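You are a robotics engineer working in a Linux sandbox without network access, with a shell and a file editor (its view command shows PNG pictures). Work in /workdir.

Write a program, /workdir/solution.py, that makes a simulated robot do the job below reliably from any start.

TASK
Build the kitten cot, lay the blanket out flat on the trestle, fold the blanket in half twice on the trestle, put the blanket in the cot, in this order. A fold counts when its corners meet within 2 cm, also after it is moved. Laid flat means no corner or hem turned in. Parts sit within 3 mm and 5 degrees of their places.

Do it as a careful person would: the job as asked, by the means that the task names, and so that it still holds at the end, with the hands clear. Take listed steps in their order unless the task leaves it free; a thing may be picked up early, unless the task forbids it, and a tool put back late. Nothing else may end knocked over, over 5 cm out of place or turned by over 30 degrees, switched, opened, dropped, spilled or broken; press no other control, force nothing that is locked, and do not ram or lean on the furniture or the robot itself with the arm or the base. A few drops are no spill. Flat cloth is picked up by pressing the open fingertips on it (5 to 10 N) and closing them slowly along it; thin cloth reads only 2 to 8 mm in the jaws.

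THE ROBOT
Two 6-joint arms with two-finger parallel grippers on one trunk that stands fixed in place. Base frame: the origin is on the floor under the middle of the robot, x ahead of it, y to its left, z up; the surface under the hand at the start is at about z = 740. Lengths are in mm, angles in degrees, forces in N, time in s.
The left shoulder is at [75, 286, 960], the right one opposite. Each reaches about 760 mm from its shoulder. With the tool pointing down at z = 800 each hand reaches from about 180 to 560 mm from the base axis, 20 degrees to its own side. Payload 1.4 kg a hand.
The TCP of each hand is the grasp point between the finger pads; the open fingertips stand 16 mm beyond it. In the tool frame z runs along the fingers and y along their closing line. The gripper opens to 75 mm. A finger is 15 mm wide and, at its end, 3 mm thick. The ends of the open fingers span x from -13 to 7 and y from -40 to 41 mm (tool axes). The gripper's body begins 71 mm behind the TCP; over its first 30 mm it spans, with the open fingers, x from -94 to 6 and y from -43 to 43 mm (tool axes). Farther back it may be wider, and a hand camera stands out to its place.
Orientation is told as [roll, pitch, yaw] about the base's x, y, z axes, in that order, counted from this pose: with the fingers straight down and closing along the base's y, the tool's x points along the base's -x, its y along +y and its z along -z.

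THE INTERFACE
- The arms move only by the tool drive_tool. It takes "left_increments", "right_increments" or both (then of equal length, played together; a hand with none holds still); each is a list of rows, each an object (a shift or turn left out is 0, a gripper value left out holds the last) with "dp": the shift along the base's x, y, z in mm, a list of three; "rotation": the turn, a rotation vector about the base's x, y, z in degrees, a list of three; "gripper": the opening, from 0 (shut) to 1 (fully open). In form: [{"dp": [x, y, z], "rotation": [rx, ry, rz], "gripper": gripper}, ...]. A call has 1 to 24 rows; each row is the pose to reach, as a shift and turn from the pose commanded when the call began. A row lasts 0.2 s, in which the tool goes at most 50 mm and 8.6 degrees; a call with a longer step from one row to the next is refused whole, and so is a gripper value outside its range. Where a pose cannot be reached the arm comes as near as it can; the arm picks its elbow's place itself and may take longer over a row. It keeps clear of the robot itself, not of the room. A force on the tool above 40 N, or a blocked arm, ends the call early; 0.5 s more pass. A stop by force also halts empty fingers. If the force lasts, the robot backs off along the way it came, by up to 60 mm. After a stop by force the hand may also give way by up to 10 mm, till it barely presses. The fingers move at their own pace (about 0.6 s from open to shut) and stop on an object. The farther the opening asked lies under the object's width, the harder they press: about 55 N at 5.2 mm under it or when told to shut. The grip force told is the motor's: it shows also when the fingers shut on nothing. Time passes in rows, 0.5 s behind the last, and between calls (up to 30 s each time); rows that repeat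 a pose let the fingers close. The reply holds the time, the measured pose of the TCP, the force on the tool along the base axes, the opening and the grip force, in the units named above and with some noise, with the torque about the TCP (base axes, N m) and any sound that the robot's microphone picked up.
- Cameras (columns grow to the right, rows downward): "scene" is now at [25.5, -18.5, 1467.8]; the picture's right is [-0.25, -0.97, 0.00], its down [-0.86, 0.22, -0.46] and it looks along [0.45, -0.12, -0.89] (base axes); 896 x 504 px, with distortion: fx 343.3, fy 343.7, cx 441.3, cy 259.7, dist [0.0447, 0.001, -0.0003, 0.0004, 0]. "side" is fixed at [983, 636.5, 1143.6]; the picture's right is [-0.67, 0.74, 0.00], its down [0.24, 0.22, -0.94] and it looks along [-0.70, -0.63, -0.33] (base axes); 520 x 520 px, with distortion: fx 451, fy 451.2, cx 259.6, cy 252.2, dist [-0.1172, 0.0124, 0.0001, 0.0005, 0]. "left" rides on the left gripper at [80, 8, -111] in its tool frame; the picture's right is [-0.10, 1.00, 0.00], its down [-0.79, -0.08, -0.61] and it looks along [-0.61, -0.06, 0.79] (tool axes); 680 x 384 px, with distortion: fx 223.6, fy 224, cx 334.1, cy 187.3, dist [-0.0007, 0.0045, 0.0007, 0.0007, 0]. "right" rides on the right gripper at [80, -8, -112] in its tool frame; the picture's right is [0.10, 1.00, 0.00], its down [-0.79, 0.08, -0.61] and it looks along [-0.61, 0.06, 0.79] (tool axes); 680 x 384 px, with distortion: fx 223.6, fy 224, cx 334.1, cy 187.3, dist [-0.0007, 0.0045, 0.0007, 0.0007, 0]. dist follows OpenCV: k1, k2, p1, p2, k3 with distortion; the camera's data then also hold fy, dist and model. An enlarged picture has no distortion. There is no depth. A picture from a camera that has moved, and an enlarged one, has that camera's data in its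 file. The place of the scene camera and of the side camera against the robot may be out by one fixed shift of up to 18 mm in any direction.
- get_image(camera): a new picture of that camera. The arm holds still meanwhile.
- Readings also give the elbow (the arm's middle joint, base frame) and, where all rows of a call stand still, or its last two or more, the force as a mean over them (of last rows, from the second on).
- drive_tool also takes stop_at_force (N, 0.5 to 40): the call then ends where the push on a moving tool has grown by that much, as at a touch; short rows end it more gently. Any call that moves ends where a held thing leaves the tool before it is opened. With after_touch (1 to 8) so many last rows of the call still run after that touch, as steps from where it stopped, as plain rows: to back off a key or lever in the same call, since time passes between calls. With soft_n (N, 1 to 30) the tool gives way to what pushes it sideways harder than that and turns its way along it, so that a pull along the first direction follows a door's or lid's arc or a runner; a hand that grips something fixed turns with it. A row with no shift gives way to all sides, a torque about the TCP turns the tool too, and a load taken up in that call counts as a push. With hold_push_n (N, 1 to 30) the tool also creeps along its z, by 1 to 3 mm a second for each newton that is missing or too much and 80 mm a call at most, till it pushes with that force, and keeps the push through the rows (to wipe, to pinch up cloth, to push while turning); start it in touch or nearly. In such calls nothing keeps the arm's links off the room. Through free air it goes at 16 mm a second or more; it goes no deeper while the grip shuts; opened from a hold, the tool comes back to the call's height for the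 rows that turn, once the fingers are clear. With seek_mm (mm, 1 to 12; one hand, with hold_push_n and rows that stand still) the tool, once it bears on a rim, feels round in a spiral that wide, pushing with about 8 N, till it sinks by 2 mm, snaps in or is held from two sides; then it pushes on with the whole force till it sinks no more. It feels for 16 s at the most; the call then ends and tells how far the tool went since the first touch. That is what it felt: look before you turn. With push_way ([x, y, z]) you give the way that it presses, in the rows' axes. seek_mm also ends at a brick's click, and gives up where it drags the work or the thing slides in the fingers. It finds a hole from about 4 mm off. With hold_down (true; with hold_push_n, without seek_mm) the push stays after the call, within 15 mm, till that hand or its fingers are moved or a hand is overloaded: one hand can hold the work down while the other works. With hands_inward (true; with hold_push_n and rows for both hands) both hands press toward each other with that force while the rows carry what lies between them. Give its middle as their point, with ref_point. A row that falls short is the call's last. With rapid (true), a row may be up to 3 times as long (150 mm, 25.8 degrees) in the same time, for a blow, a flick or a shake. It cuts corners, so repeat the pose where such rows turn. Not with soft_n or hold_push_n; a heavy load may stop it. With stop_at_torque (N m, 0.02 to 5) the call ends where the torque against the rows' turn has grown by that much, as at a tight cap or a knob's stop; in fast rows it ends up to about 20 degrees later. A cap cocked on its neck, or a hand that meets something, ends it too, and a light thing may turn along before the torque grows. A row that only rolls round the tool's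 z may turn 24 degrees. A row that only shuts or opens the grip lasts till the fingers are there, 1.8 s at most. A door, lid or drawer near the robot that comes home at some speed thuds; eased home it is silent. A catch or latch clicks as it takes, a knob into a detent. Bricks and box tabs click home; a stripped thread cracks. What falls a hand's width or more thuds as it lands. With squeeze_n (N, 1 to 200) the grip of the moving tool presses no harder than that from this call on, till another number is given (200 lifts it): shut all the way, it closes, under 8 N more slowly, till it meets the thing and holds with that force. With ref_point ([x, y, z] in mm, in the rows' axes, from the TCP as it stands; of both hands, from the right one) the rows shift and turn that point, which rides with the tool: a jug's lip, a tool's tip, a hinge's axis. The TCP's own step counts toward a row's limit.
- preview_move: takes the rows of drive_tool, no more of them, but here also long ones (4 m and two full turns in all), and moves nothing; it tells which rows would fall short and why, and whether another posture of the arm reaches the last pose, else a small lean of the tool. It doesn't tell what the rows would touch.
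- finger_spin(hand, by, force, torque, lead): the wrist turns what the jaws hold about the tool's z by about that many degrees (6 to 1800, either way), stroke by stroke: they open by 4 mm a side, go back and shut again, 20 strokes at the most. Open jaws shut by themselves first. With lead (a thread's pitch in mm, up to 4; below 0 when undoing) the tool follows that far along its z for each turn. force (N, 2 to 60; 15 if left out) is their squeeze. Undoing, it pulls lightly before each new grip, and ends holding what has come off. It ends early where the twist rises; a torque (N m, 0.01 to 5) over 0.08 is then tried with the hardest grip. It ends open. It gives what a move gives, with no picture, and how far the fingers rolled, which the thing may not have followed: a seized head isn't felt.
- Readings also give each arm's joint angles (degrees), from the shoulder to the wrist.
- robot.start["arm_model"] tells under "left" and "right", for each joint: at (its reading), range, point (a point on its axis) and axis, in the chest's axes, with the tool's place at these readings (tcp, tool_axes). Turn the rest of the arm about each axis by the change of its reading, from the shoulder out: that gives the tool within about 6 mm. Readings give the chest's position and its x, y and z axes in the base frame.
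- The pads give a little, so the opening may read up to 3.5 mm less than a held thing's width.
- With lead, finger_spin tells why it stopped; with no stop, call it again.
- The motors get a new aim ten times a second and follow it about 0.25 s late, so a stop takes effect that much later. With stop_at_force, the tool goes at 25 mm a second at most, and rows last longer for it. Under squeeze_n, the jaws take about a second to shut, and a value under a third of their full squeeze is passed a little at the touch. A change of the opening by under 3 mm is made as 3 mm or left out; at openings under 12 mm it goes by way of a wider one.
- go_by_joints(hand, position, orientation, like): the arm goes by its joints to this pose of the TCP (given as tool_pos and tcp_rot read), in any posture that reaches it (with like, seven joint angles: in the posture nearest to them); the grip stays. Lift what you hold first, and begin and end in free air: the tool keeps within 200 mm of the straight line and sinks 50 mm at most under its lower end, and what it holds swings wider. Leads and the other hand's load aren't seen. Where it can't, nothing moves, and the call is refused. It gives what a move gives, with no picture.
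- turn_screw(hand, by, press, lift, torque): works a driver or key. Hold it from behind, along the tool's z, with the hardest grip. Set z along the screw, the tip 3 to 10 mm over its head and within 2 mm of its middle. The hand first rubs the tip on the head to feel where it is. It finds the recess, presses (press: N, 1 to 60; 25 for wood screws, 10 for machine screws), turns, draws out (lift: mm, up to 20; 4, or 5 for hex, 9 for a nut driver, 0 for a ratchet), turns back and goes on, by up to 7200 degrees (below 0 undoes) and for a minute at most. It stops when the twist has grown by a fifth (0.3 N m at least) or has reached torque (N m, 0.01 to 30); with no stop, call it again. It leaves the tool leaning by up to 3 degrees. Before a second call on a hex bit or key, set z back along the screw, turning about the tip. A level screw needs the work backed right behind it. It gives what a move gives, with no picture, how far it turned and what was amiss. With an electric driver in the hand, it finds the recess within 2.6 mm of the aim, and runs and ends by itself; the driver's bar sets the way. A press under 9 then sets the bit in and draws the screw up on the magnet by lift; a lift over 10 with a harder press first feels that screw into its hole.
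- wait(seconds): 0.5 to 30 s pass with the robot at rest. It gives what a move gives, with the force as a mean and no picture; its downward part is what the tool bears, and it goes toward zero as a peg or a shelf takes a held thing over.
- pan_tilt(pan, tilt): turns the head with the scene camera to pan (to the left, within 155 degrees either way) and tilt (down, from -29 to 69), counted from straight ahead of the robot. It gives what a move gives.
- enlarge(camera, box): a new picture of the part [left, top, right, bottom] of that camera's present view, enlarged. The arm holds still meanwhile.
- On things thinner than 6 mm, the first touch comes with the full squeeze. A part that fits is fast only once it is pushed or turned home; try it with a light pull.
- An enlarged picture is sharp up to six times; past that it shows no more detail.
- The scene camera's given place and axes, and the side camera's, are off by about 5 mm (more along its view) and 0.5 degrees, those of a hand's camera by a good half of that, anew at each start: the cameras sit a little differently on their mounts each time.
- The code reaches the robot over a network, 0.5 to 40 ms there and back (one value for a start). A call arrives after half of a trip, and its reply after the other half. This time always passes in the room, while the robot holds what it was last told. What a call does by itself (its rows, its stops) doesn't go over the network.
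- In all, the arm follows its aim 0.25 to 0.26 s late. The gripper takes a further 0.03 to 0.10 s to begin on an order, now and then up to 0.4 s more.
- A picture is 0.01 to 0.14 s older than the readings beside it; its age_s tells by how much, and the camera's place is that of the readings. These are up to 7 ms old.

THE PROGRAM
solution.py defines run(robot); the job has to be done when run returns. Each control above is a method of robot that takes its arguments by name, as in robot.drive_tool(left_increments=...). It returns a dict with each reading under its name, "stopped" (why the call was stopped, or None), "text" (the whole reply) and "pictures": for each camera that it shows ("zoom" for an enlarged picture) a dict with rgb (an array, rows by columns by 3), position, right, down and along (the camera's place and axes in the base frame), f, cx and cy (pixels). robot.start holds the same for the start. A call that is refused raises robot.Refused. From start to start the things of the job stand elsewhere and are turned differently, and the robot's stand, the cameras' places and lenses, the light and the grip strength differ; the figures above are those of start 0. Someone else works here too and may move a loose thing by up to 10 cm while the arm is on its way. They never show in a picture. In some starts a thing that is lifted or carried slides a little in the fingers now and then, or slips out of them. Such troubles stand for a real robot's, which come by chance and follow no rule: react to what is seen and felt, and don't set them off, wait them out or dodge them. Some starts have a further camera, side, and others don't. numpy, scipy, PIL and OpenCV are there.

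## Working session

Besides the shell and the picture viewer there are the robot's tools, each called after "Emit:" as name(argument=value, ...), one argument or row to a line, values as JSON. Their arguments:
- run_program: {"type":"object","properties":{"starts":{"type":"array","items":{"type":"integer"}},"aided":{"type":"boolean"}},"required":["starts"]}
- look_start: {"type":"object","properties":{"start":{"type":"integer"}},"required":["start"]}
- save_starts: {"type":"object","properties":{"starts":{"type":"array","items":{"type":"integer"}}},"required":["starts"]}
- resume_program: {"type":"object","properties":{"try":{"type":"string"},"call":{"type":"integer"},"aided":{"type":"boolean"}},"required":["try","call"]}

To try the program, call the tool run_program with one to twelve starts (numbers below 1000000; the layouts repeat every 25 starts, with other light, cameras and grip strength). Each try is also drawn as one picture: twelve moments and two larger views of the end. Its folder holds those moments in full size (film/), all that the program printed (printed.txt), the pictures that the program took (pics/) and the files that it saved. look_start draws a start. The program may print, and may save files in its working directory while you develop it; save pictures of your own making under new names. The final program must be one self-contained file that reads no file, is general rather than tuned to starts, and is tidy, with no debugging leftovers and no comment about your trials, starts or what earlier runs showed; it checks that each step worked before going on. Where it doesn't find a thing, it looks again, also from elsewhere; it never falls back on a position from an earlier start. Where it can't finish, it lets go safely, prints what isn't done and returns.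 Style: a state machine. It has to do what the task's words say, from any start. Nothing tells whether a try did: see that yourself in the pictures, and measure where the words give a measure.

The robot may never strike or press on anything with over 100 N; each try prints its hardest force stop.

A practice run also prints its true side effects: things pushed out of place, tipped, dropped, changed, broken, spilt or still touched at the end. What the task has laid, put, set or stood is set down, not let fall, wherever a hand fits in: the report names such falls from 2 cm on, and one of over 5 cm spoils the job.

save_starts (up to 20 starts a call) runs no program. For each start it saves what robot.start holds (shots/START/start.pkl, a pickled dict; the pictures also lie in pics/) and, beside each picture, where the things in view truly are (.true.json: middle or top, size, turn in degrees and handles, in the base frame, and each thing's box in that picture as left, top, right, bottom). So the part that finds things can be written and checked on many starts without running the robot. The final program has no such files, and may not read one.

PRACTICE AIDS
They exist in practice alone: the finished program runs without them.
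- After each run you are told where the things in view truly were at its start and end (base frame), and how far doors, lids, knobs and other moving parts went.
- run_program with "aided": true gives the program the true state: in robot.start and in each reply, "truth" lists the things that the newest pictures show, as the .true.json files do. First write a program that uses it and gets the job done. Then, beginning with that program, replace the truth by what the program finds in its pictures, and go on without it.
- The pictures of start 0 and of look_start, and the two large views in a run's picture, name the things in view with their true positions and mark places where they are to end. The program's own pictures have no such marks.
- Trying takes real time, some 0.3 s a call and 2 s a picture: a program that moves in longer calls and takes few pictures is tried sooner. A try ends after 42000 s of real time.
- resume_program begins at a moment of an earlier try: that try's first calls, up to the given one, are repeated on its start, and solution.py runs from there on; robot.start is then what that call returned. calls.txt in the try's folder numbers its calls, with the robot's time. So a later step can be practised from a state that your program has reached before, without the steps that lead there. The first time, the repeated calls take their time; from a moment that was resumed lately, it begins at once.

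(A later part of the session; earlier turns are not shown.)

```bash
cd /workdir; wc -l src/*.py dev/*.py; cat dev/exp.py
```

```text
   203 src/a_base.py
   220 src/b_shapes.py
    81 src/c_room.py
   245 src/d_rig.py
   400 src/e_survey.py
   111 src/f_reach.py
   388 src/g_build.py
   284 src/h_cloth.py
   134 src/i_fold.py
    14 src/j_job.py
     4 dev/cat.py
     4 dev/e1.py
   190 dev/exp.py
    36 dev/layouts.py
   187 dev/lib.py
    27 dev/mk_fits.py
    12 dev/mos.py
    16 dev/off2.py
    12 dev/off3.py
    22 dev/off_build.py
    23 dev/off_cloth.py
    14 dev/off_fold.py
    11 dev/pics.py
    13 dev/pstat.py
    24 dev/room2.py
    12 dev/sheet.py
    33 dev/t_fits.py
    10 dev/tk.py
    19 dev/topview.py
  2749 total
from lib import *
def resumed(robot,run,call):
    return restore(robot,f'/workdir/runs/{run}_start{start_no()}/cp{call}.pkl')
def pop():
    L=open('/workdir/dev/queue.txt').read().strip().split('\n'); open('/workdir/dev/queue.txt','w').write('\n'.join(L[1:])); log('BEGIN',time.ctime(),L[0]); return L[0]
def true_corners(): return np.array(SPY[0].T['blanket']['own_corners'],float)
def state(c,tag):
    """offsets from the bottom corner: along the long side outward, across outward, height"""
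    o=c.look(); C=true_corners(); way=c.way() if tag!='COT' else heading(c.scene.cot[:3,0]); R=rectangle(o,way); sides=norm(np.roll(R,-1,0)-R).astype(int)
    u=unit(R[1]+R[0]-R[2]-R[3]); A=np.array([u,np.cross(EZ,u),EZ]).T; rel=lambda i,j:((C[c.ids[i]]-at_height(C[c.ids[j]],740))@A).round().astype(int).tolist()
    if tag=='FLAT': c.ids=[int(np.argmin(norm(C-r))) for r in R]; log('FOLD0',sides,[int(norm((C[i]-r)[:2])) for i,r in zip(c.ids,R)]); return R
    if tag=='1': log('FOLD1',sides,'A',rel(3,2),'B',rel(0,1))
    else: log('FOLD'+tag,sides,rel(0,1),rel(3,1),rel(2,1),'max',int(max(norm((a-b)[:2]) for a in C for b in C)))
    ps=[c.rig.close_up(R[k]+block((-75,45),(-60,60),[10])+(0,15*s,0),0) for k,s in ((1,1),(2,-1))[:1+(tag=='1')]] if tag!='COT' else [c.rig.close_up(C.mean(0)+block((-60,60),(-60,60),[0]),0)]
    pickle.dump((tag,[{**p.__dict__,'rgb':u8(p)} for p in [o.picture]+ps],R,C[c.ids]),open(f'z{SPY[0].n:03d}.pkl','wb')); trace('zoom',img=np.concatenate([u8(p) for p in ps],1))
    return R
def peek(c,at,hand='right',r=55):
    s=SPY[0]; ims=[]
    side=pickle.load(open(f'/workdir/shots/{start_no()}/start.pkl','rb'))['pictures'].get('side')
    if side:
        p=Picture(side); u=p.pixels(at+25*EZ); k=r*1.5*p.focal[0]/norm(p.eye-at)
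        ims.append(cv2.resize(np.asarray(s.enlarge(camera='side',box=[int(v) for v in np.r_[u-k,u+k]])['pictures']['zoom']['rgb']).astype(np.uint8),(360,360),interpolation=cv2.INTER_AREA))
    ims.append(cv2.resize(np.asarray(s.enlarge(camera=hand,box=[250,130,430,270])['pictures']['zoom']['rgb']).astype(np.uint8),(360,280)))
    return np.concatenate(ims,0)
def scoop(c,stack,inward,nod=30,out=16,opening=66,stroke=10,press=8,hand='right',see=True,care=(1,0.7,4),slide=0):
    rig=c.rig; point=at_height(stack,740)-out*toward(inward); ims=[]
    st=[Station(point+85*EZ,inward,nod,(0.4,0.2,0.4),FREE,opening,6,-opening/2),Station(point+2*EZ,inward,nod,care,pinching(nod),opening,2,-opening/2,0)]
    paths,flips=c.plan({hand:st}); down=paths[hand][1]; outer=apply(inverse(down),point+2*EZ)
    way=unit(at_height(tip(down)-point,0))
    def rep(t):
        if see: ims.append(peek(c,stack,hand))
        Pp=rig.pose(hand); o=apply(Pp,TIP+(outer-TIP)*rig.gap(hand)/opening); A=turn(EZ,heading(way))
        log(t,'gap',rig.gap(hand),'outer',((o-point)@A).round(),'nod',round(np.degrees(np.arcsin(-np.sign(outer[1])*Pp[2,1]))),'C',((true_corners()[c.ids][[1,0,3,2]]-o)@A).astype(int).tolist())
    rig.travel({hand:paths[hand][0]},c.scene.boxes(),{hand:opening},more=True)
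    rig.move({hand:shift(22*EZ)@down}); rig.move({hand:down},bias=rig.sag([hand]),more=True)
    free={hand:rig.bias[hand]}; log('way',heading(way)-inward,down[:3,2])
    rig.stay([hand],bias={hand:rig.lean(hand,-press*EZ)},rows=2); rep('pressed')
    shut=shift(point+2*EZ-tip(down)+(slide+stroke)*way)@down
    if slide: down=shift(slide*way)@down; rig.move({hand:down},rows=6); rep('slid')
    for a,b in ((0,.35),(.35,.6),(.6,1)) if see else ((0,1),):
        rig.move({hand:blend(down,shut,b)},{hand:(opening*(1-a),opening*(1-b))},rows=int(9*(b-a))); rep('closing')
    rig.move({hand:shift(45*EZ)@shut},bias=free,pace=0.5); see=True; rep('lifted')
    trace('scoop',img=np.concatenate(ims,1)); c.flips.update(flips)
def stack_of(c):
    R=rectangle(c.look(),c.way()); return R[1],heading(unit(R[0]-R[1])+unit(R[2]-R[1]))
def cross(c,d,twist=-90,**k):
    s,i=stack_of(c); scoop(c,s+d*toward(i),i+twist,nod=0,out=37,opening=74,stroke=37,**k)
def edge(c,which,aside,out,nod=5,follow=0.5,**k):
    s,i=stack_of(c); scoop(c,s+aside*toward(i-45*which),i+45*which,nod=nod,out=out,opening=74,stroke=37*(1+follow),**k)
def tuck(robot,run='025',cp=37,**k):
    g,sc,b,c,home=resumed(robot,run,cp); Q.update(k); F=Folder(c); F.tuck_in(F.corners()); state(c,'COT')
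def release(c,closing,steps,hand='right'):
    rig=c.rig; ims=[]; p0=at_height(tip(rig.goal[hand]),740); G=rig.goal[hand].copy(); A=turn(EZ,closing)
    for out,up,nod,gap in steps:
        R=turn(np.cross(toward(closing),EZ),nod)@G[:3,:3]
        rig.move({hand:frame(R,p0-out*toward(closing)+up*EZ-R@TIP)},{hand:(rig.opening[hand],gap)},pace=0.4,rows=4)
        if up<70: ims.append(peek(c,p0,hand,70))
        log('rel',(out,up,nod,gap),'tip',((tip(rig.pose(hand))-p0)@A).round(),'C',((true_corners()[c.ids][[1,0,3,2]]-p0)@A).astype(int).tolist())
    trace('scoop',img=np.concatenate(ims,1)); c.flips={}; state(c,'2')
def corners_now(c):
    SPY[0].enlarge(camera='scene',box=[300,120,700,400]); return true_corners()[c.ids]
def nudge(c,hand,point,move,level=11,press=3,closing=None,opening=0,see=False):
    """slides a pressed fingertip from point by move"""
    rig=c.rig; point=at_height(point,740+level); move=np.r_[move[:2],0.]; closing=c.way() if closing is None else closing
    st=[Station(point+50*EZ,closing,0,(0.2,0.2,0.2),FREE,opening,4),Station(point,closing,0,(0.2,0.7,0.7),FREE,opening,2,0,0)]
    paths,_=c.plan({hand:st}); down=paths[hand][1]; C0=corners_now(c)
    rig.travel({hand:shift(45*EZ)@down},c.scene.boxes('blanket'),{hand:opening},more=True)
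    rig.move({hand:shift(16*EZ)@down}); rig.move({hand:down},bias=rig.sag([hand]),more=True); free={hand:rig.bias[hand]}
    rig.stay([hand],bias={hand:rig.lean(hand,-press*EZ)},rows=2)
    p0=tip(rig.pose(hand)); C1=corners_now(c); got=[]
    for k in range(4):
        left=at_height(p0+move-tip(rig.pose(hand)),0)
        if norm(left)<1.5: break
        rig.move({hand:shift(left)@rig.goal[hand]},rows=3); got.append((tip(rig.pose(hand))-p0).round().astype(int).tolist())
    C2=corners_now(c)
    if see: trace('scoop',img=peek(c,point,hand))
    off=at_height(tip(rig.pose(hand))-tip(rig.goal[hand]),0)
    rig.move({hand:shift(0.7*off)@rig.goal[hand]},more=True)
    rig.move({hand:shift(45*EZ)@rig.goal[hand]},bias=free,pace=0.5); C3=corners_now(c)
    f=lambda D:D[:,:2].round().astype(int).tolist()
    log('nudge',move[:2],'press',press,'at',(p0-point).round(),'z',down[:3,2],'got',got,'\n   pressed',f(C1-C0),'slid',f(C2-C0),'after',f(C3-C0))
    return C3
def side_view(at,w=170,h=80,size=(640,300)):
    s=SPY[0]; p=Picture(pickle.load(open(f'/workdir/shots/{start_no()}/start.pkl','rb'))['pictures']['side']); u=p.pixels(at); k=np.array([w,h])*p.focal[0]/norm(p.eye-at)
    return cv2.resize(np.asarray(s.enlarge(camera='side',box=[int(v) for v in np.r_[u-k,u+k]])['pictures']['zoom']['rgb']).astype(np.uint8),size,interpolation=cv2.INTER_AREA)
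def offsets(c,tag,way=None):
    C=corners_now(c); A=turn(EZ,c.way(-90) if way is None else way); D=((C-C[1])@A)[[0,3,2]].round().astype(int)
    log(tag,'L1',C[1][:2],'L2,L3,L4',D.tolist(),'e',D[0,0]+D[1,0]-D[2,0],'max',int(max(norm((a-b)[:2]) for a in C for b in C))); return C
def fold2(c,profile=None,release='stroke',see=True,off=22):
    rig=c.rig; corners=rectangle(c.look(),c.way()); drag=np.clip(-170-corners[1,1],30,LONG/2-25)
    fold=Fold(np.roll(corners,1,0),{'left':1,'right':-1},2,drag); ims=[]
    c.take(fold.nips,fold.course()); c.carry(fold.lift,pace=0.4); C=corners_now(c)
    move=at_height(C[1]-fold.ends['left'],0)
    for h in HANDS: fold.ends[h]=fold.ends[h]+move
    at=fold.ends['left']-150*toward(fold.way)+40*EZ
    profile=profile or ((207,181),(116,113),(39,55),(0,26))
    st={h:[Station(fold.ends[h]+off*toward(fold.way-135*side)-back*toward(fold.way)+up*EZ,fold.way+40*side*(1-back/258),-15*(back<80),(0.3,0.3,0.3),opening=20,margin=4,give=0) for back,up in profile] for h,side in fold.sides.items()}
    paths=c.plan(st,c.flips)[0]
    for k in range(len(profile)):
        rig.move({h:p[k] for h,p in paths.items()},pace=0.4,bias=rig.sag(HANDS,0.7) if k else None)
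        if see: ims.append(side_view(at))
    rig.settle(HANDS,5,1); offsets(c,'held'); log('tip',tip(rig.pose('left')))
    if release=='stroke': c.let_go({h:fold.way+45*side for h,side in fold.sides.items()})
    else: release(c,fold)
    ims.append(side_view(at)); C=offsets(c,'released'); ims.append(side_view(C[1]-250*toward(fold.way)+15*EZ,60,28))
    return fold,ims
def shove(c,hand,point,move,level=3,closing=None):
    """pushes sideways with the shut fingers on the trestle"""
    rig=c.rig; point=at_height(point,740+level); closing=heading(move) if closing is None else closing; move=np.r_[move[:2],0.]
    st=[Station(point+50*EZ,closing,0,(1,0.2,0.5),FREE,0,4),Station(point,closing,0,(1,0.7,2),FREE,0,2,0,0)]
    down=c.plan({hand:st})[0][hand][1]
    rig.travel({hand:shift(45*EZ)@down},c.scene.boxes('blanket'),{hand:0},more=True)
    rig.move({hand:shift(16*EZ)@down}); rig.move({hand:down},bias=rig.sag([hand])); rig.settle([hand],1.5,2)
    rig.move({hand:shift(move)@down},pace=0.2); rig.settle([hand],1.5,2); log('shoved',tip(rig.pose(hand))-point); offsets(c,'pushed'); im=side_view(point+move+10*EZ,60,28)
    rig.move({hand:[down,shift(45*EZ)@down]},pace=0.4); offsets(c,'after'); return [im,side_view(point+move+10*EZ,60,28)]
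def sheet(ims,cols=3):
    ims=ims+[ims[0]*0]*(-len(ims)%cols); trace('scoop',img=np.concatenate([np.concatenate(ims[i:i+cols],1) for i in range(0,len(ims),cols)],0))
def hand_view(h,size=(400,300)): return cv2.resize(np.asarray(SPY[0].enlarge(camera=h,box=[230,115,450,280])['pictures']['zoom']['rgb']).astype(np.uint8),size,interpolation=cv2.INTER_AREA)
def efold(c,corners,sides,layers,drag,aside=(25,25),depth=48,nod=0,off=35,low=None,tilt=-15,wide=60,lead=0,see=True,over=0,push=0):
    """edge pinch fold; aside: for side 1, side -1"""
    rig=c.rig; fold=Fold(corners,sides,layers,drag); way=fold.way; u=toward(way); v=toward(way+90); ims=[]; low=low or 6+6*layers
    A={h:aside[(1-s)//2] for h,s in sides.items()}; starts={h:corners[(3+3*s)//2] for h,s in sides.items()}
    nips={h:Nip(starts[h]-s*A[h]*v+depth*u,way,(depth+10)/np.cos(np.radians(nod)),nod=nod) for h,s in sides.items()}
    lat={h:(nips[h].point-corners[[0,3]].mean(0))@v for h in sides}
    for h,s in sides.items():
        for st in fold.lift[h]: st.point=st.point+(lat[h]+2*s-(st.point-corners[[0,3]].mean(0))@v)*v; st.care=(0.5,0.2,0.2)
    def descent(): return {h:[Station(fold.ends[h]+(over-off-share*fold.length/2)*u+(lead-s*(A[h]-2))*v+(low+0.42*share*fold.length)*EZ,way,tilt*(share<0.3),(1,0.3,0.5),opening=20,margin=4,give=0) for share in (0.8,0.45,0.15,0)] for h,s in sides.items()}
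    C0=corners_now(c); c.take(nips,{h:fold.lift[h][2:]+descent()[h][1::2] for h in sides}); shots=lambda: ims.extend([hand_view(h) for h in HANDS] if see else [])
    shots(); c.carry(fold.lift,pace=0.4); C=corners_now(c)
    k={h:int(np.argmin(norm((C-fold.ends[h])[:,:2])+3*C[:,2])) for h in sides}; moves={h:at_height(C[k[h]]-fold.ends[h],0) for h in sides}; m=min(moves.values(),key=norm)
    for h in sides: fold.ends[h]=fold.ends[h]+(moves[h] if norm(moves[h])<80 else m)
    paths=c.plan(descent(),c.flips)[0]
    rig.move({h:p[:-1] for h,p in paths.items()},pace=0.4); rig.move({h:p[-1] for h,p in paths.items()},pace=0.3,bias=rig.sag(HANDS,0.7)); rig.settle(HANDS,3,2)
    shots(); tips={h:tip(rig.pose(h)) for h in HANDS}; C1=corners_now(c)
    opened={h:shift(wide/2*u)@rig.goal[h] for h in HANDS}; c.flips={}
    if push: rig.stay(HANDS,bias={h:rig.lean(h,-push*EZ) for h in HANDS},rows=2)
    with contextlib.suppress(Stopped): rig.move(opened,{h:(rig.gap(h),wide) for h in HANDS},rows=6)
    shots(); rig.move({h:[shift(40*EZ)@opened[h],shift(110*EZ)@opened[h]] for h in HANDS},pace=0.4); C2=corners_now(c); shots()
    R=turn(EZ,way)
    for h,s in sides.items():
        near=np.flatnonzero(norm((C0-starts[h])[:,:2])<45)
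        log('LAND',h,'z',rig.goal[h][:3,2]@R,'tip-end',((tips[h]-fold.ends[h])@R).round(),'start',((C0[near]-nips[h].point)@R)[:,:2].round().tolist(),'held',((C1[near]-tips[h])@R).round().tolist(),'free',((C2[near]-tips[h])@R)[:,:2].round().tolist(),'lower moved',((C2[k[h]]-C[k[h]])@R)[:2].round())
    return ims
L=dict(grip=22,run=35,rise=0,nod=35,splay=50,low=12,short=0,wide=24,sway=35,mu=0.25)
def lay_course(place,span,length):
    H=length-L['grip']; lying=length/2+15
    rows=[(x-L['run'],z) for x,z in ((0,H+25),trailing(H,15),trailing(H,60))]+[trailing(H,70),trailing(H,0.7*lying,0.25),trailing(H,lying,0.12)]
    return {h:[Station(apply(place,(x,SIDE[h]*span/2,z)),heading(place[:3,0]),0,(0.5,0.15,0.3),sway=-SIDE[h]*L['sway'],give=0 if k else 60) for k,(x,z) in enumerate(rows)] for h in HANDS}
def back_course(place,span,length,layers,hems,rises):
    h=length/2-L['grip']; way=heading(place[:3,0]); out={}
    for hand in HANDS:
        s=SIDE[hand]; rows=[(0,h,0)]+[trailing(h,k*h,L['mu'])+(k,) for k in (0.15,0.4,0.65)]
        out[hand]=[Station(apply(place,(hems[hand]+length/2-x,s*span/2,z+rises[hand]+6*layers)),way-s*L['splay']*k,L['nod']*k,(0.5,0.15,0.3),sway=-s*L['sway']*(1-k),give=0,opening=10,margin=8) for x,z,k in rows]
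        out[hand].append(Station(apply(place,(hems[hand]+L['grip']+L['short'],s*span/2,L['low']+7*layers)),way-s*L['splay'],L['nod'],(1.5,1,1.5),give=0,opening=L['wide'],margin=4))
    return out
def taut(c):
    rig=c.rig
    while True:
        across=tip(rig.goal['left'])-tip(rig.goal['right'])
        if norm(across)>c.span()+14: log('taut',norm(across),c.span()); return c.span()
        rig.move({h:shift(10*SIDE[h]*unit(across))@rig.goal[h] for h in HANDS})
def strip_lift(corners,place):
    start=corners[2:].mean(0); end=corners[:2].mean(0); way=heading(end-start); half=norm(corners[3]-corners[2])/2-16; goal=heading(place[:3,0]); top=LONG+15
    mid=start+0.4*(end-start); over=apply(place,(40,0,0))
    rows=[(start+25*toward(way),110,way),(start+120*toward(way),330,way),(mid,top,way+0.25*wrap(goal-way)),((mid+over)/2,top+10,way+0.65*wrap(goal-way)),(over,top+10,goal)]
    return {h:[Station(p+SIDE[h]*half*toward(w+90)+z*EZ,w,0,(0.4,0.15,0.2),sway=-SIDE[h]*L['sway'],give=30) for p,z,w in rows] for h in HANDS}
def lfold(c,place,length,layers,see=True):
    rig=c.rig; span=taut(c)+6; ims=[]; R=place[:3,:3]
    shot=lambda: ims.append(cv2.resize(u8(rig.close_up(apply(place,block((-80,length/2+60),(-span/2-90,span/2+90),[0])),0)),(533,300),interpolation=cv2.INTER_AREA)) if see else None
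    st=lay_course(place,span,length); paths=c.plan(st,c.flips)[0]
    rig.move({h:p[0] for h,p in paths.items()},pace=0.3); rig.stay(HANDS,bias=rig.sag(HANDS,0.7),rows=4); log('hanging',((corners_now(c)-place[:3,3])@R).round().tolist())
    rig.move({h:p[1:] for h,p in paths.items()},pace=0.4); shot(); C=(corners_now(c)-place[:3,3])@R; log('laid',C.round().tolist(),[((tip(rig.pose(h))-place[:3,3])@R).round() for h in HANDS])
    low=C[C[:,2]<40]; hems=dict.fromkeys(HANDS,low[:,0].min()) if layers>1 else {h:low[np.argmax(SIDE[h]*low[:,1]),0] for h in HANDS}
    paths=c.plan(back_course(place,span,length,layers,hems,dict.fromkeys(HANDS,L['rise'])),c.flips)[0]
    rig.move({h:p[0] for h,p in paths.items()},pace=0.4,bias=rig.sag(HANDS,0.7))
    rig.move({h:p[1:3] for h,p in paths.items()},pace=0.4,bias=rig.sag(HANDS,0.5)); shot(); log('half',((corners_now(c)-place[:3,3])@R).round().tolist(),[(tip(rig.pose(h))-tip(rig.goal[h])).round() for h in HANDS])
    rig.move({h:p[3:] for h,p in paths.items()},pace=0.3,bias=rig.sag(HANDS,0.5)); rig.settle(HANDS,4,1); shot()
    log('down',((corners_now(c)-place[:3,3])@R).round().tolist(),[(((tip(rig.pose(h))-place[:3,3])@R).round(),rig.goal[h][:3,2]@R) for h in HANDS])
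    if see: ims+=[cv2.resize(hand_view(h),(533,300)) for h in HANDS]
    c.flips={}
    with contextlib.suppress(Stopped): rig.stay(HANDS,dict.fromkeys(HANDS,L['wide']),rows=4)
    rig.move({h:[rig.goal[h]@shift(-45*EZ),shift(70*EZ)@rig.goal[h]@shift(-45*EZ)] for h in HANDS},pace=0.4); shot()
    C=(corners_now(c)-place[:3,3])@R; log('free',C.round().tolist(),'max',int(max(norm((a-b)[:2]) for a in C for b in C)))
    return ims
def strip_fold(c,place,corners=None):
    corners=rectangle(c.look(),c.way()) if corners is None else corners; way=heading(corners[:2].mean(0)-corners[2:].mean(0))
    nips={'left':corner_nip(corners[2],way-45,2).facing(way),'right':corner_nip(corners[3],way+45,2).facing(way)}
    lift=strip_lift(corners,place); land=back_course(place,165,517,2,dict.fromkeys(HANDS,0),dict.fromkeys(HANDS,0))
    c.take(nips,{h:lift[h][1::2]+land[h][::4] for h in HANDS}); c.carry(lift,pace=0.5)
    return lfold(c,place,517,2)
```

```bash
cd /workdir; cat src/h_cloth.py
```

```text
# ---------------------------------------------------------------- handling the blanket

LONG, SHORT = 520.0, 380.0
DIAGONAL = np.hypot(LONG, SHORT)
HEM = np.r_[block((-SHORT / 2, SHORT / 2), np.linspace(-LONG / 2, LONG / 2, 19), [0]),
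            block(np.linspace(-SHORT / 2, SHORT / 2, 14), (-LONG / 2, -LONG / 3, LONG / 3, LONG / 2), [0])]
P = dict(depth=44, clear=16, press=8, follow=0.5, wipe=0, tension=12, nod=5)


def trailing(length, laid, friction=0.3):
    """How far beyond a cloth's free end, and how high, it is held so that a part of it lies taut."""
    pull, hanging = friction * laid + 1e-3, length - laid
    return laid + pull * np.arcsinh(hanging / pull), np.hypot(hanging, pull) - pull


class Nip:
    """Where the fingers are to meet on the cloth, and from how far before and beyond that point along a heading."""

    def __init__(self, point, closing, before, beyond=0.0, care=(1, 0.7, 4), nod=0.0):
        self.point, self.closing, self.care, self.nod = at_height(point, TABLE_Z), closing, care, nod
        self.opening, self.back = before + beyond, (before - beyond) / 2

    def facing(self, way):
        """Counts the closing line from that end which is nearer to a heading, so that the cloth isn't twisted."""
        if abs(wrap(self.closing - way)) > 90:
            self.closing, self.back, self.nod = self.closing + 180, -self.back, -self.nod
        return self


def corner_nip(point, inward, layers=1):
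    depth, nod = {1: (44, 0), 2: (48, 5)}[layers]
    return Nip(point + depth * toward(inward), inward, (depth + 14) / np.cos(np.radians(nod)), nod=nod)


def approaches(nips, later):
    return {hand: [Station(nip.point + 85 * EZ, nip.closing, nip.nod, (0.4, 0.2, 0.4), FREE, nip.opening, 6, nip.back),
                   Station(nip.point + (2 + nip.nod / 3 * np.sign(nip.nod)) * EZ, nip.closing, nip.nod, nip.care, pinching(nip.nod),
                           nip.opening, 2, nip.back, 0)] + (later[hand] if later else []) for hand, nip in nips.items()}


class Cloth:
    """Pinches, carries and lays the blanket."""

    def __init__(self, rig, scene):
        self.rig, self.scene = rig, scene
        self.flips, self.spot, self.run_up = {}, None, 0.0

    def at(self, away, left, up=0.0):
        return apply(self.spot, (away, left, up))

    def local(self, points):
        return apply(inverse(self.spot), points)

    def way(self, degrees=0.0):
        return heading(self.spot[:3, 0]) + degrees

    def choose_spot(self, cot):
        """Picks the place for the flat blanket: clear of the edges and of the things, in sight and near."""
        scene, eye = self.scene, self.rig.view.eye
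        spots = scene.table @ np.concatenate([frame(turn(EZ, yaw), block(np.arange(-190, -60, 6), np.arange(-130, 150, 8), [0]))
                                              for yaw in range(-12, 13, 3)])
        points = apply(spots, HEM)
        things = scene.boxes("table", "blanket", "cot", *scene.seated) + Boxes([(cot, np.concatenate(COT))])
        edges = (scene.table_size / 2 + 5 - np.abs(apply(inverse(scene.table), points)[..., :2])).min(-1)
        over_beam = eye + (points - eye) * (eye[2] - 899) / (eye[2] - TABLE_Z)
        room = np.minimum.reduce([edges, things.distance(points + 10 * EZ), BODY.distance(over_beam - 30 * EZ) + 5]).min(1)
        scores = np.minimum(room, 22 + room / 4) - 0.15 * norm(spots[:, :2, 3] - (250, 0))
        self.spot = spots[np.argmax(scores)]
        self.run_up = max(far for far in range(0, 51, 5)
                          if not far or things.distance(apply(self.spot, HEM[HEM[:, 0] > 150] + (far, 0, 10))).min() > 3)
        trace("spot", self.spot[:3, 3], self.way(), room[np.argmax(scores)], self.run_up)

    def look(self):
        region = apply(self.spot, HEM * (1.1, 1.1, 1))
        self.scene.expect_blanket(region)
        self.scene.step_aside([hand for hand in HANDS if hand not in self.flips], region)
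        outline = self.scene.find_blanket()
        trace("blanket", outline.area / LONG / SHORT, outline=outline)
        return outline

    def plan(self, stations, flips=None):
        cost, paths, flips = plan_paths(self.rig, stations, self.scene.boxes("table", "blanket"), flips,
                                        any(hand not in stations for hand in self.flips))
        if not np.isfinite(cost):
            raise Trouble("the blanket is out of reach")
        for hand in paths:
            if OTHER[hand] not in {**paths, **self.flips}:
                self.scene.make_way(hand, paths[hand])
        return paths, flips

    def effort(self, nips, later=None):
        return plan_paths(self.rig, approaches(nips, later), self.scene.boxes("table", "blanket"), None,
                          any(hand not in nips for hand in self.flips))[0]

    def take(self, nips, later):
        for _ in range(2):
            if self.pinch({hand: nip for hand, nip in nips.items() if hand not in self.flips}, None if self.flips else later):
                return
        raise Trouble("the fingers got no hold of the blanket")

    def pinch(self, nips, later=None):
        """Presses the open fingertips on the cloth, closes them slowly and lifts; later are stations to go on to."""
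        rig = self.rig
        paths, flips = self.plan(approaches(nips, later))
        downs = {hand: path[1] for hand, path in paths.items()}
        shut = {hand: shift(P["follow"] * (nips[hand].point - tip(pose))) @ pose for hand, pose in downs.items()}
        rig.travel({hand: path[0] for hand, path in paths.items()}, self.scene.boxes(),
                   {hand: nip.opening for hand, nip in nips.items()}, more=True)
        rig.move({hand: shift(22 * EZ) @ pose for hand, pose in downs.items()})
        rig.move(downs, bias=rig.sag(nips), more=True)
        free = {hand: rig.bias[hand] for hand in nips}
        pressing = {hand: rig.lean(hand, -P["press"] * EZ) for hand in nips}
        rig.stay(nips, bias=pressing, rows=2)
        trace("pressed", [(tip(rig.pose(h)) - tip(rig.goal[h]), rig.goal[h][:3, 2]) for h in nips])
        with contextlib.suppress(Stopped):
            rig.move(shut, {hand: (nip.opening, 0) for hand, nip in nips.items()}, rows=9)
        with contextlib.suppress(Stopped):
            if any(rig.opening[hand] for hand in nips):
                rig.move(shut, dict.fromkeys(nips, 0), bias=pressing)
        with contextlib.suppress(Stopped):
            rig.move({hand: shift(45 * EZ) @ pose for hand, pose in shut.items()}, bias=free, pace=0.5)
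        trace("pinched", list(P.values()), [(h[0], rig.gap(h), (tip(rig.pose(h)) - nips[h].point).astype(int)) for h in nips], grips=(rig, nips))
        self.flips.update({hand: flips[hand] for hand in nips if 0.8 < rig.gap(hand) < 35 and not rig.opening[hand]})
        return all(hand in self.flips for hand in nips)

    def carry(self, stations, **options):
        self.rig.move(self.plan(stations, self.flips)[0], **options)
        if not options.get("more") and any(self.rig.gap(hand) < 0.8 for hand in stations):
            raise Trouble("the blanket slipped out")

    def line(self, course, **options):
        """Stations for both hands from rows of (away, span, up)."""
        return {hand: [Station(self.at(away, SIDE[hand] * span / 2, up), self.way(), **options)
                       for away, span, up in course] for hand in HANDS}

    def span(self):
        return norm(tip(self.rig.pose("left")) - tip(self.rig.pose("right")))

    def stretch(self):
        """Lifts the blanket and parts the hands until it is taut between them; gives their distance."""
        rig = self.rig
        self.carry(self.line([(60, max(self.span(), 350), 420)]), pace=0.6)
        while True:
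            across = tip(rig.goal["left"]) - tip(rig.goal["right"])
            if norm(across) > min(self.span() + 22, DIAGONAL):
                trace("taut", norm(across), self.span())
                return self.span()
            rig.move({hand: shift(20 * SIDE[hand] * unit(across)) @ rig.goal[hand] for hand in HANDS})

    def lay(self, place, ends, hanging, run, splay=30, low=10, turned=0):
        """Lands the hanging cloth's hem at a place and draws the hands back from there, so far at most.

        ends tells how far to the left each hand is.
        """
        course = [(0, hanging + 25)] + [trailing(hanging, share * hanging) for share in (0.04, 0.2, 0.4, 0.6, 0.75)]
        course = [(back, up) for back, up in course if back < run] + [(run, low)] * int(run > hanging - 15)
        stations = {hand: [Station(apply(place, (-back, left, up)), heading(place[:3, 0]) + turned - splay * np.sign(left) * (up < 100),
                                   15 * (up < 100), (0.3, 0.3, 0.3), opening=20, margin=12 if up > 100 else 4)
                           for back, up in course] for hand, left in ends.items()}
        paths = self.plan(stations, self.flips)[0]
        self.rig.move({hand: path[0] for hand, path in paths.items()}, pace=0.3)
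        self.rig.stay(paths, bias=self.rig.sag(paths, 0.7), rows=4, more=True)
        self.rig.move({hand: path[1:] for hand, path in paths.items()}, pace=0.45)
        trace("laid", [tip(self.rig.pose(h)).astype(int) for h in HANDS], hands=["left", "right"])

    def let_go(self, outward):
        """Opens hands and strokes the cloth out with them, each toward a heading."""
        rig, stations = self.rig, {}
        flips = {hand: self.flips[hand] for hand in outward}
        for hand, way in outward.items():
            closing, point = heading(rig.goal[hand][:3, 1]) + 180 * flips[hand], tip(rig.goal[hand])
            stations[hand] = [Station(point + out * toward(way) + up * EZ, closing, care=(0.4, 0.15, 0.15), opening=30, margin=2)
                              for out, up in ((15 + P["wipe"], 0), (15 + P["wipe"], 45), (10, 110))]
        paths = self.plan(stations, flips)[0]
        rig.move({hand: shift(10 * toward(way)) @ rig.goal[hand] for hand, way in outward.items()},
                 dict.fromkeys(outward, 30), rows=4, more=True)
        self.flips = {hand: flip for hand, flip in self.flips.items() if hand not in outward}
        rig.move(paths, pace=0.5)

    def put_down(self):
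        """Lowers what the hands still hold of the blanket onto the trestle."""
        self.flips = {hand: flip for hand, flip in self.flips.items() if 0.8 < self.rig.gap(hand) < 35}
        if self.flips:
            height = max(tip(self.rig.goal[hand])[2] for hand in self.flips) - TABLE_Z
            stations = self.line([(20, 260, height), (-90, 260, 40)])
            self.carry({hand: stations[hand] for hand in self.flips}, pace=0.5, more=True)
            self.let_go({hand: self.way(90 * SIDE[hand]) for hand in self.flips})

    def grab(self, tips):
        """Pinches up a tip of the outline with each hand named; after a miss it looks where that tip has got to."""
        for attempt in range(3):
            if attempt:
                seen = self.look().tips()
                tips = {hand: min(seen, key=lambda t: norm(t.point - old.point) - 40 * t.score)
                        for hand, old in tips.items() if hand not in self.flips}
            vary()
            if self.pinch({hand: corner_nip(t.point, t.inward).facing(self.way()) for hand, t in tips.items()},
                          self.line([(100, LONG, 400)])):
                return
        raise Trouble("the fingers got no hold of the blanket")


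class Spreader:
    """Lays the blanket out flat."""

    def __init__(self, cloth):
        self.cloth, self.rig, self.trust = cloth, cloth.rig, {}

    def take(self, tips):
        self.cloth.grab(tips)
        self.trust.update({hand: t.score for hand, t in tips.items()})

    def take_by_the_tail(self, outline):
        """Hangs the blanket from one hand and draws it aside, so that the other gets its lowest corner."""
        cloth = self.cloth
        best = max(outline.tips(), key=lambda t: norm(t.point - outline.points.mean(0)) + 200 * (t.score > 0.6)
                   + 3 * min(t.point[0] - 225, 0))
        hand = "right" if cloth.local(best.point)[1] < 100 else "left"
        side = -SIDE[hand]
        self.take({hand: best})
        start = at_height((best.point + cloth.at(-50, 150 * side)) / 2, TABLE_Z + 300)
        for points, pace in (([start, cloth.at(-80, 150 * side, 520), cloth.at(-80, 150 * side, 670)], 0.6),
                             ([cloth.at(-70, 140 * side, 630), cloth.at(0, -115 * side, 380), cloth.at(30, -290 * side, 370)], 0.4)):
            cloth.carry({hand: [Station(point, cloth.way(), care=(0.1, 0.15, 0.15)) for point in points]}, pace=pace)
        self.take({OTHER[hand]: max(cloth.look().tips(), key=lambda t: t.point @ toward(cloth.way(100 * side)) + 80 * t.score)})

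    def long_edge(self, tips):
        """The two tips, by hand, that look most like the ends of a long edge; None if no two do."""
        pairs = [(a, b) for a, b in itertools.permutations(tips, 2) if min(a.score, b.score) > 0.25
                 and LONG - 70 < norm(a.point - b.point) < LONG + 25 and (a.point - b.point) @ self.cloth.spot[:3, 1] > 300]
        return dict(zip(HANDS, max(pairs, key=lambda pair: sum(t.score + self.cloth.local(t.point)[0] / 600 for t in pair)))) if pairs else None

    def lay_out(self):
        """Lays the blanket down from both hands; trades a hold for a free corner until they have a long edge."""
        cloth, rig = self.cloth, self.rig
        outward = {hand: cloth.way(135 * SIDE[hand]) for hand in HANDS}
        for _ in range(4):
            span = cloth.stretch()
            hanging = min(LONG * SHORT / (span + 30), LONG) - 5
            cloth.lay(cloth.spot @ shift(SHORT / 2 + cloth.run_up, 0, 0),
                      {hand: SIDE[hand] * min(span + P["tension"], LONG + 20) / 2 for hand in HANDS},
                      hanging, min(SHORT + cloth.run_up - 15, hanging + 60))
            holds = {hand: tip(rig.pose(hand)) for hand in HANDS}
            tips = [t for t in cloth.look().tips() if (t.point - holds["left"]) @ cloth.spot[:3, 0] > 150]
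            if not tips or self.long_edge(tips):
                break
            kept, corner = min(itertools.product(HANDS, tips), key=lambda choice: (
                min(abs(norm(choice[1].point - holds[choice[0]]) + 30 - LONG) / 100, 1)
                - 1.5 * min(self.trust[choice[0]] / 0.5, 1) - 3 * min(choice[1].score / 0.5, 1)))
            trace("trade", kept, self.trust, corner.point, corner.score, norm(corner.point - holds[kept]))
            cloth.let_go({OTHER[kept]: outward[OTHER[kept]]})
            self.trust[kept] *= 0.5
            self.take({OTHER[kept]: corner})
        else:
            raise Trouble("no long edge of the blanket was found")
        cloth.let_go(outward)

    def corners(self, outline):
        """The outline's outermost tips, counter-clockwise from the near right one."""
        return [max(outline.tips(), key=lambda t: t.point @ toward(self.cloth.way(angle)) + 30 * t.score)
                for angle in (-135, -45, 45, 135)]

    def is_flat(self, outline):
        tips = self.corners(outline)
        points = np.array([t.point for t in tips])
        sides = np.roll(points, -1, 0) - points
        dents = np.abs(np.cross(unit(sides), outline.points[:, None] - points)[..., 2]).min(1)
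        trace("flat", norm(sides), dents.max(), np.array([t.score for t in tips]))
        return (norm(sides) > np.tile((SHORT, LONG), 2) - 25).all() and dents.max() < 20 and min(t.score for t in tips) > 0.3

    def spread(self):
        """One round of laying the blanket out; tells whether it already lay flat."""
        outline = self.cloth.look()
        if self.is_flat(outline):
            return True
        edge = self.long_edge(outline.tips())
        if edge:
            self.take(edge)
        else:
            self.take_by_the_tail(outline)
        self.lay_out()
        return False
```

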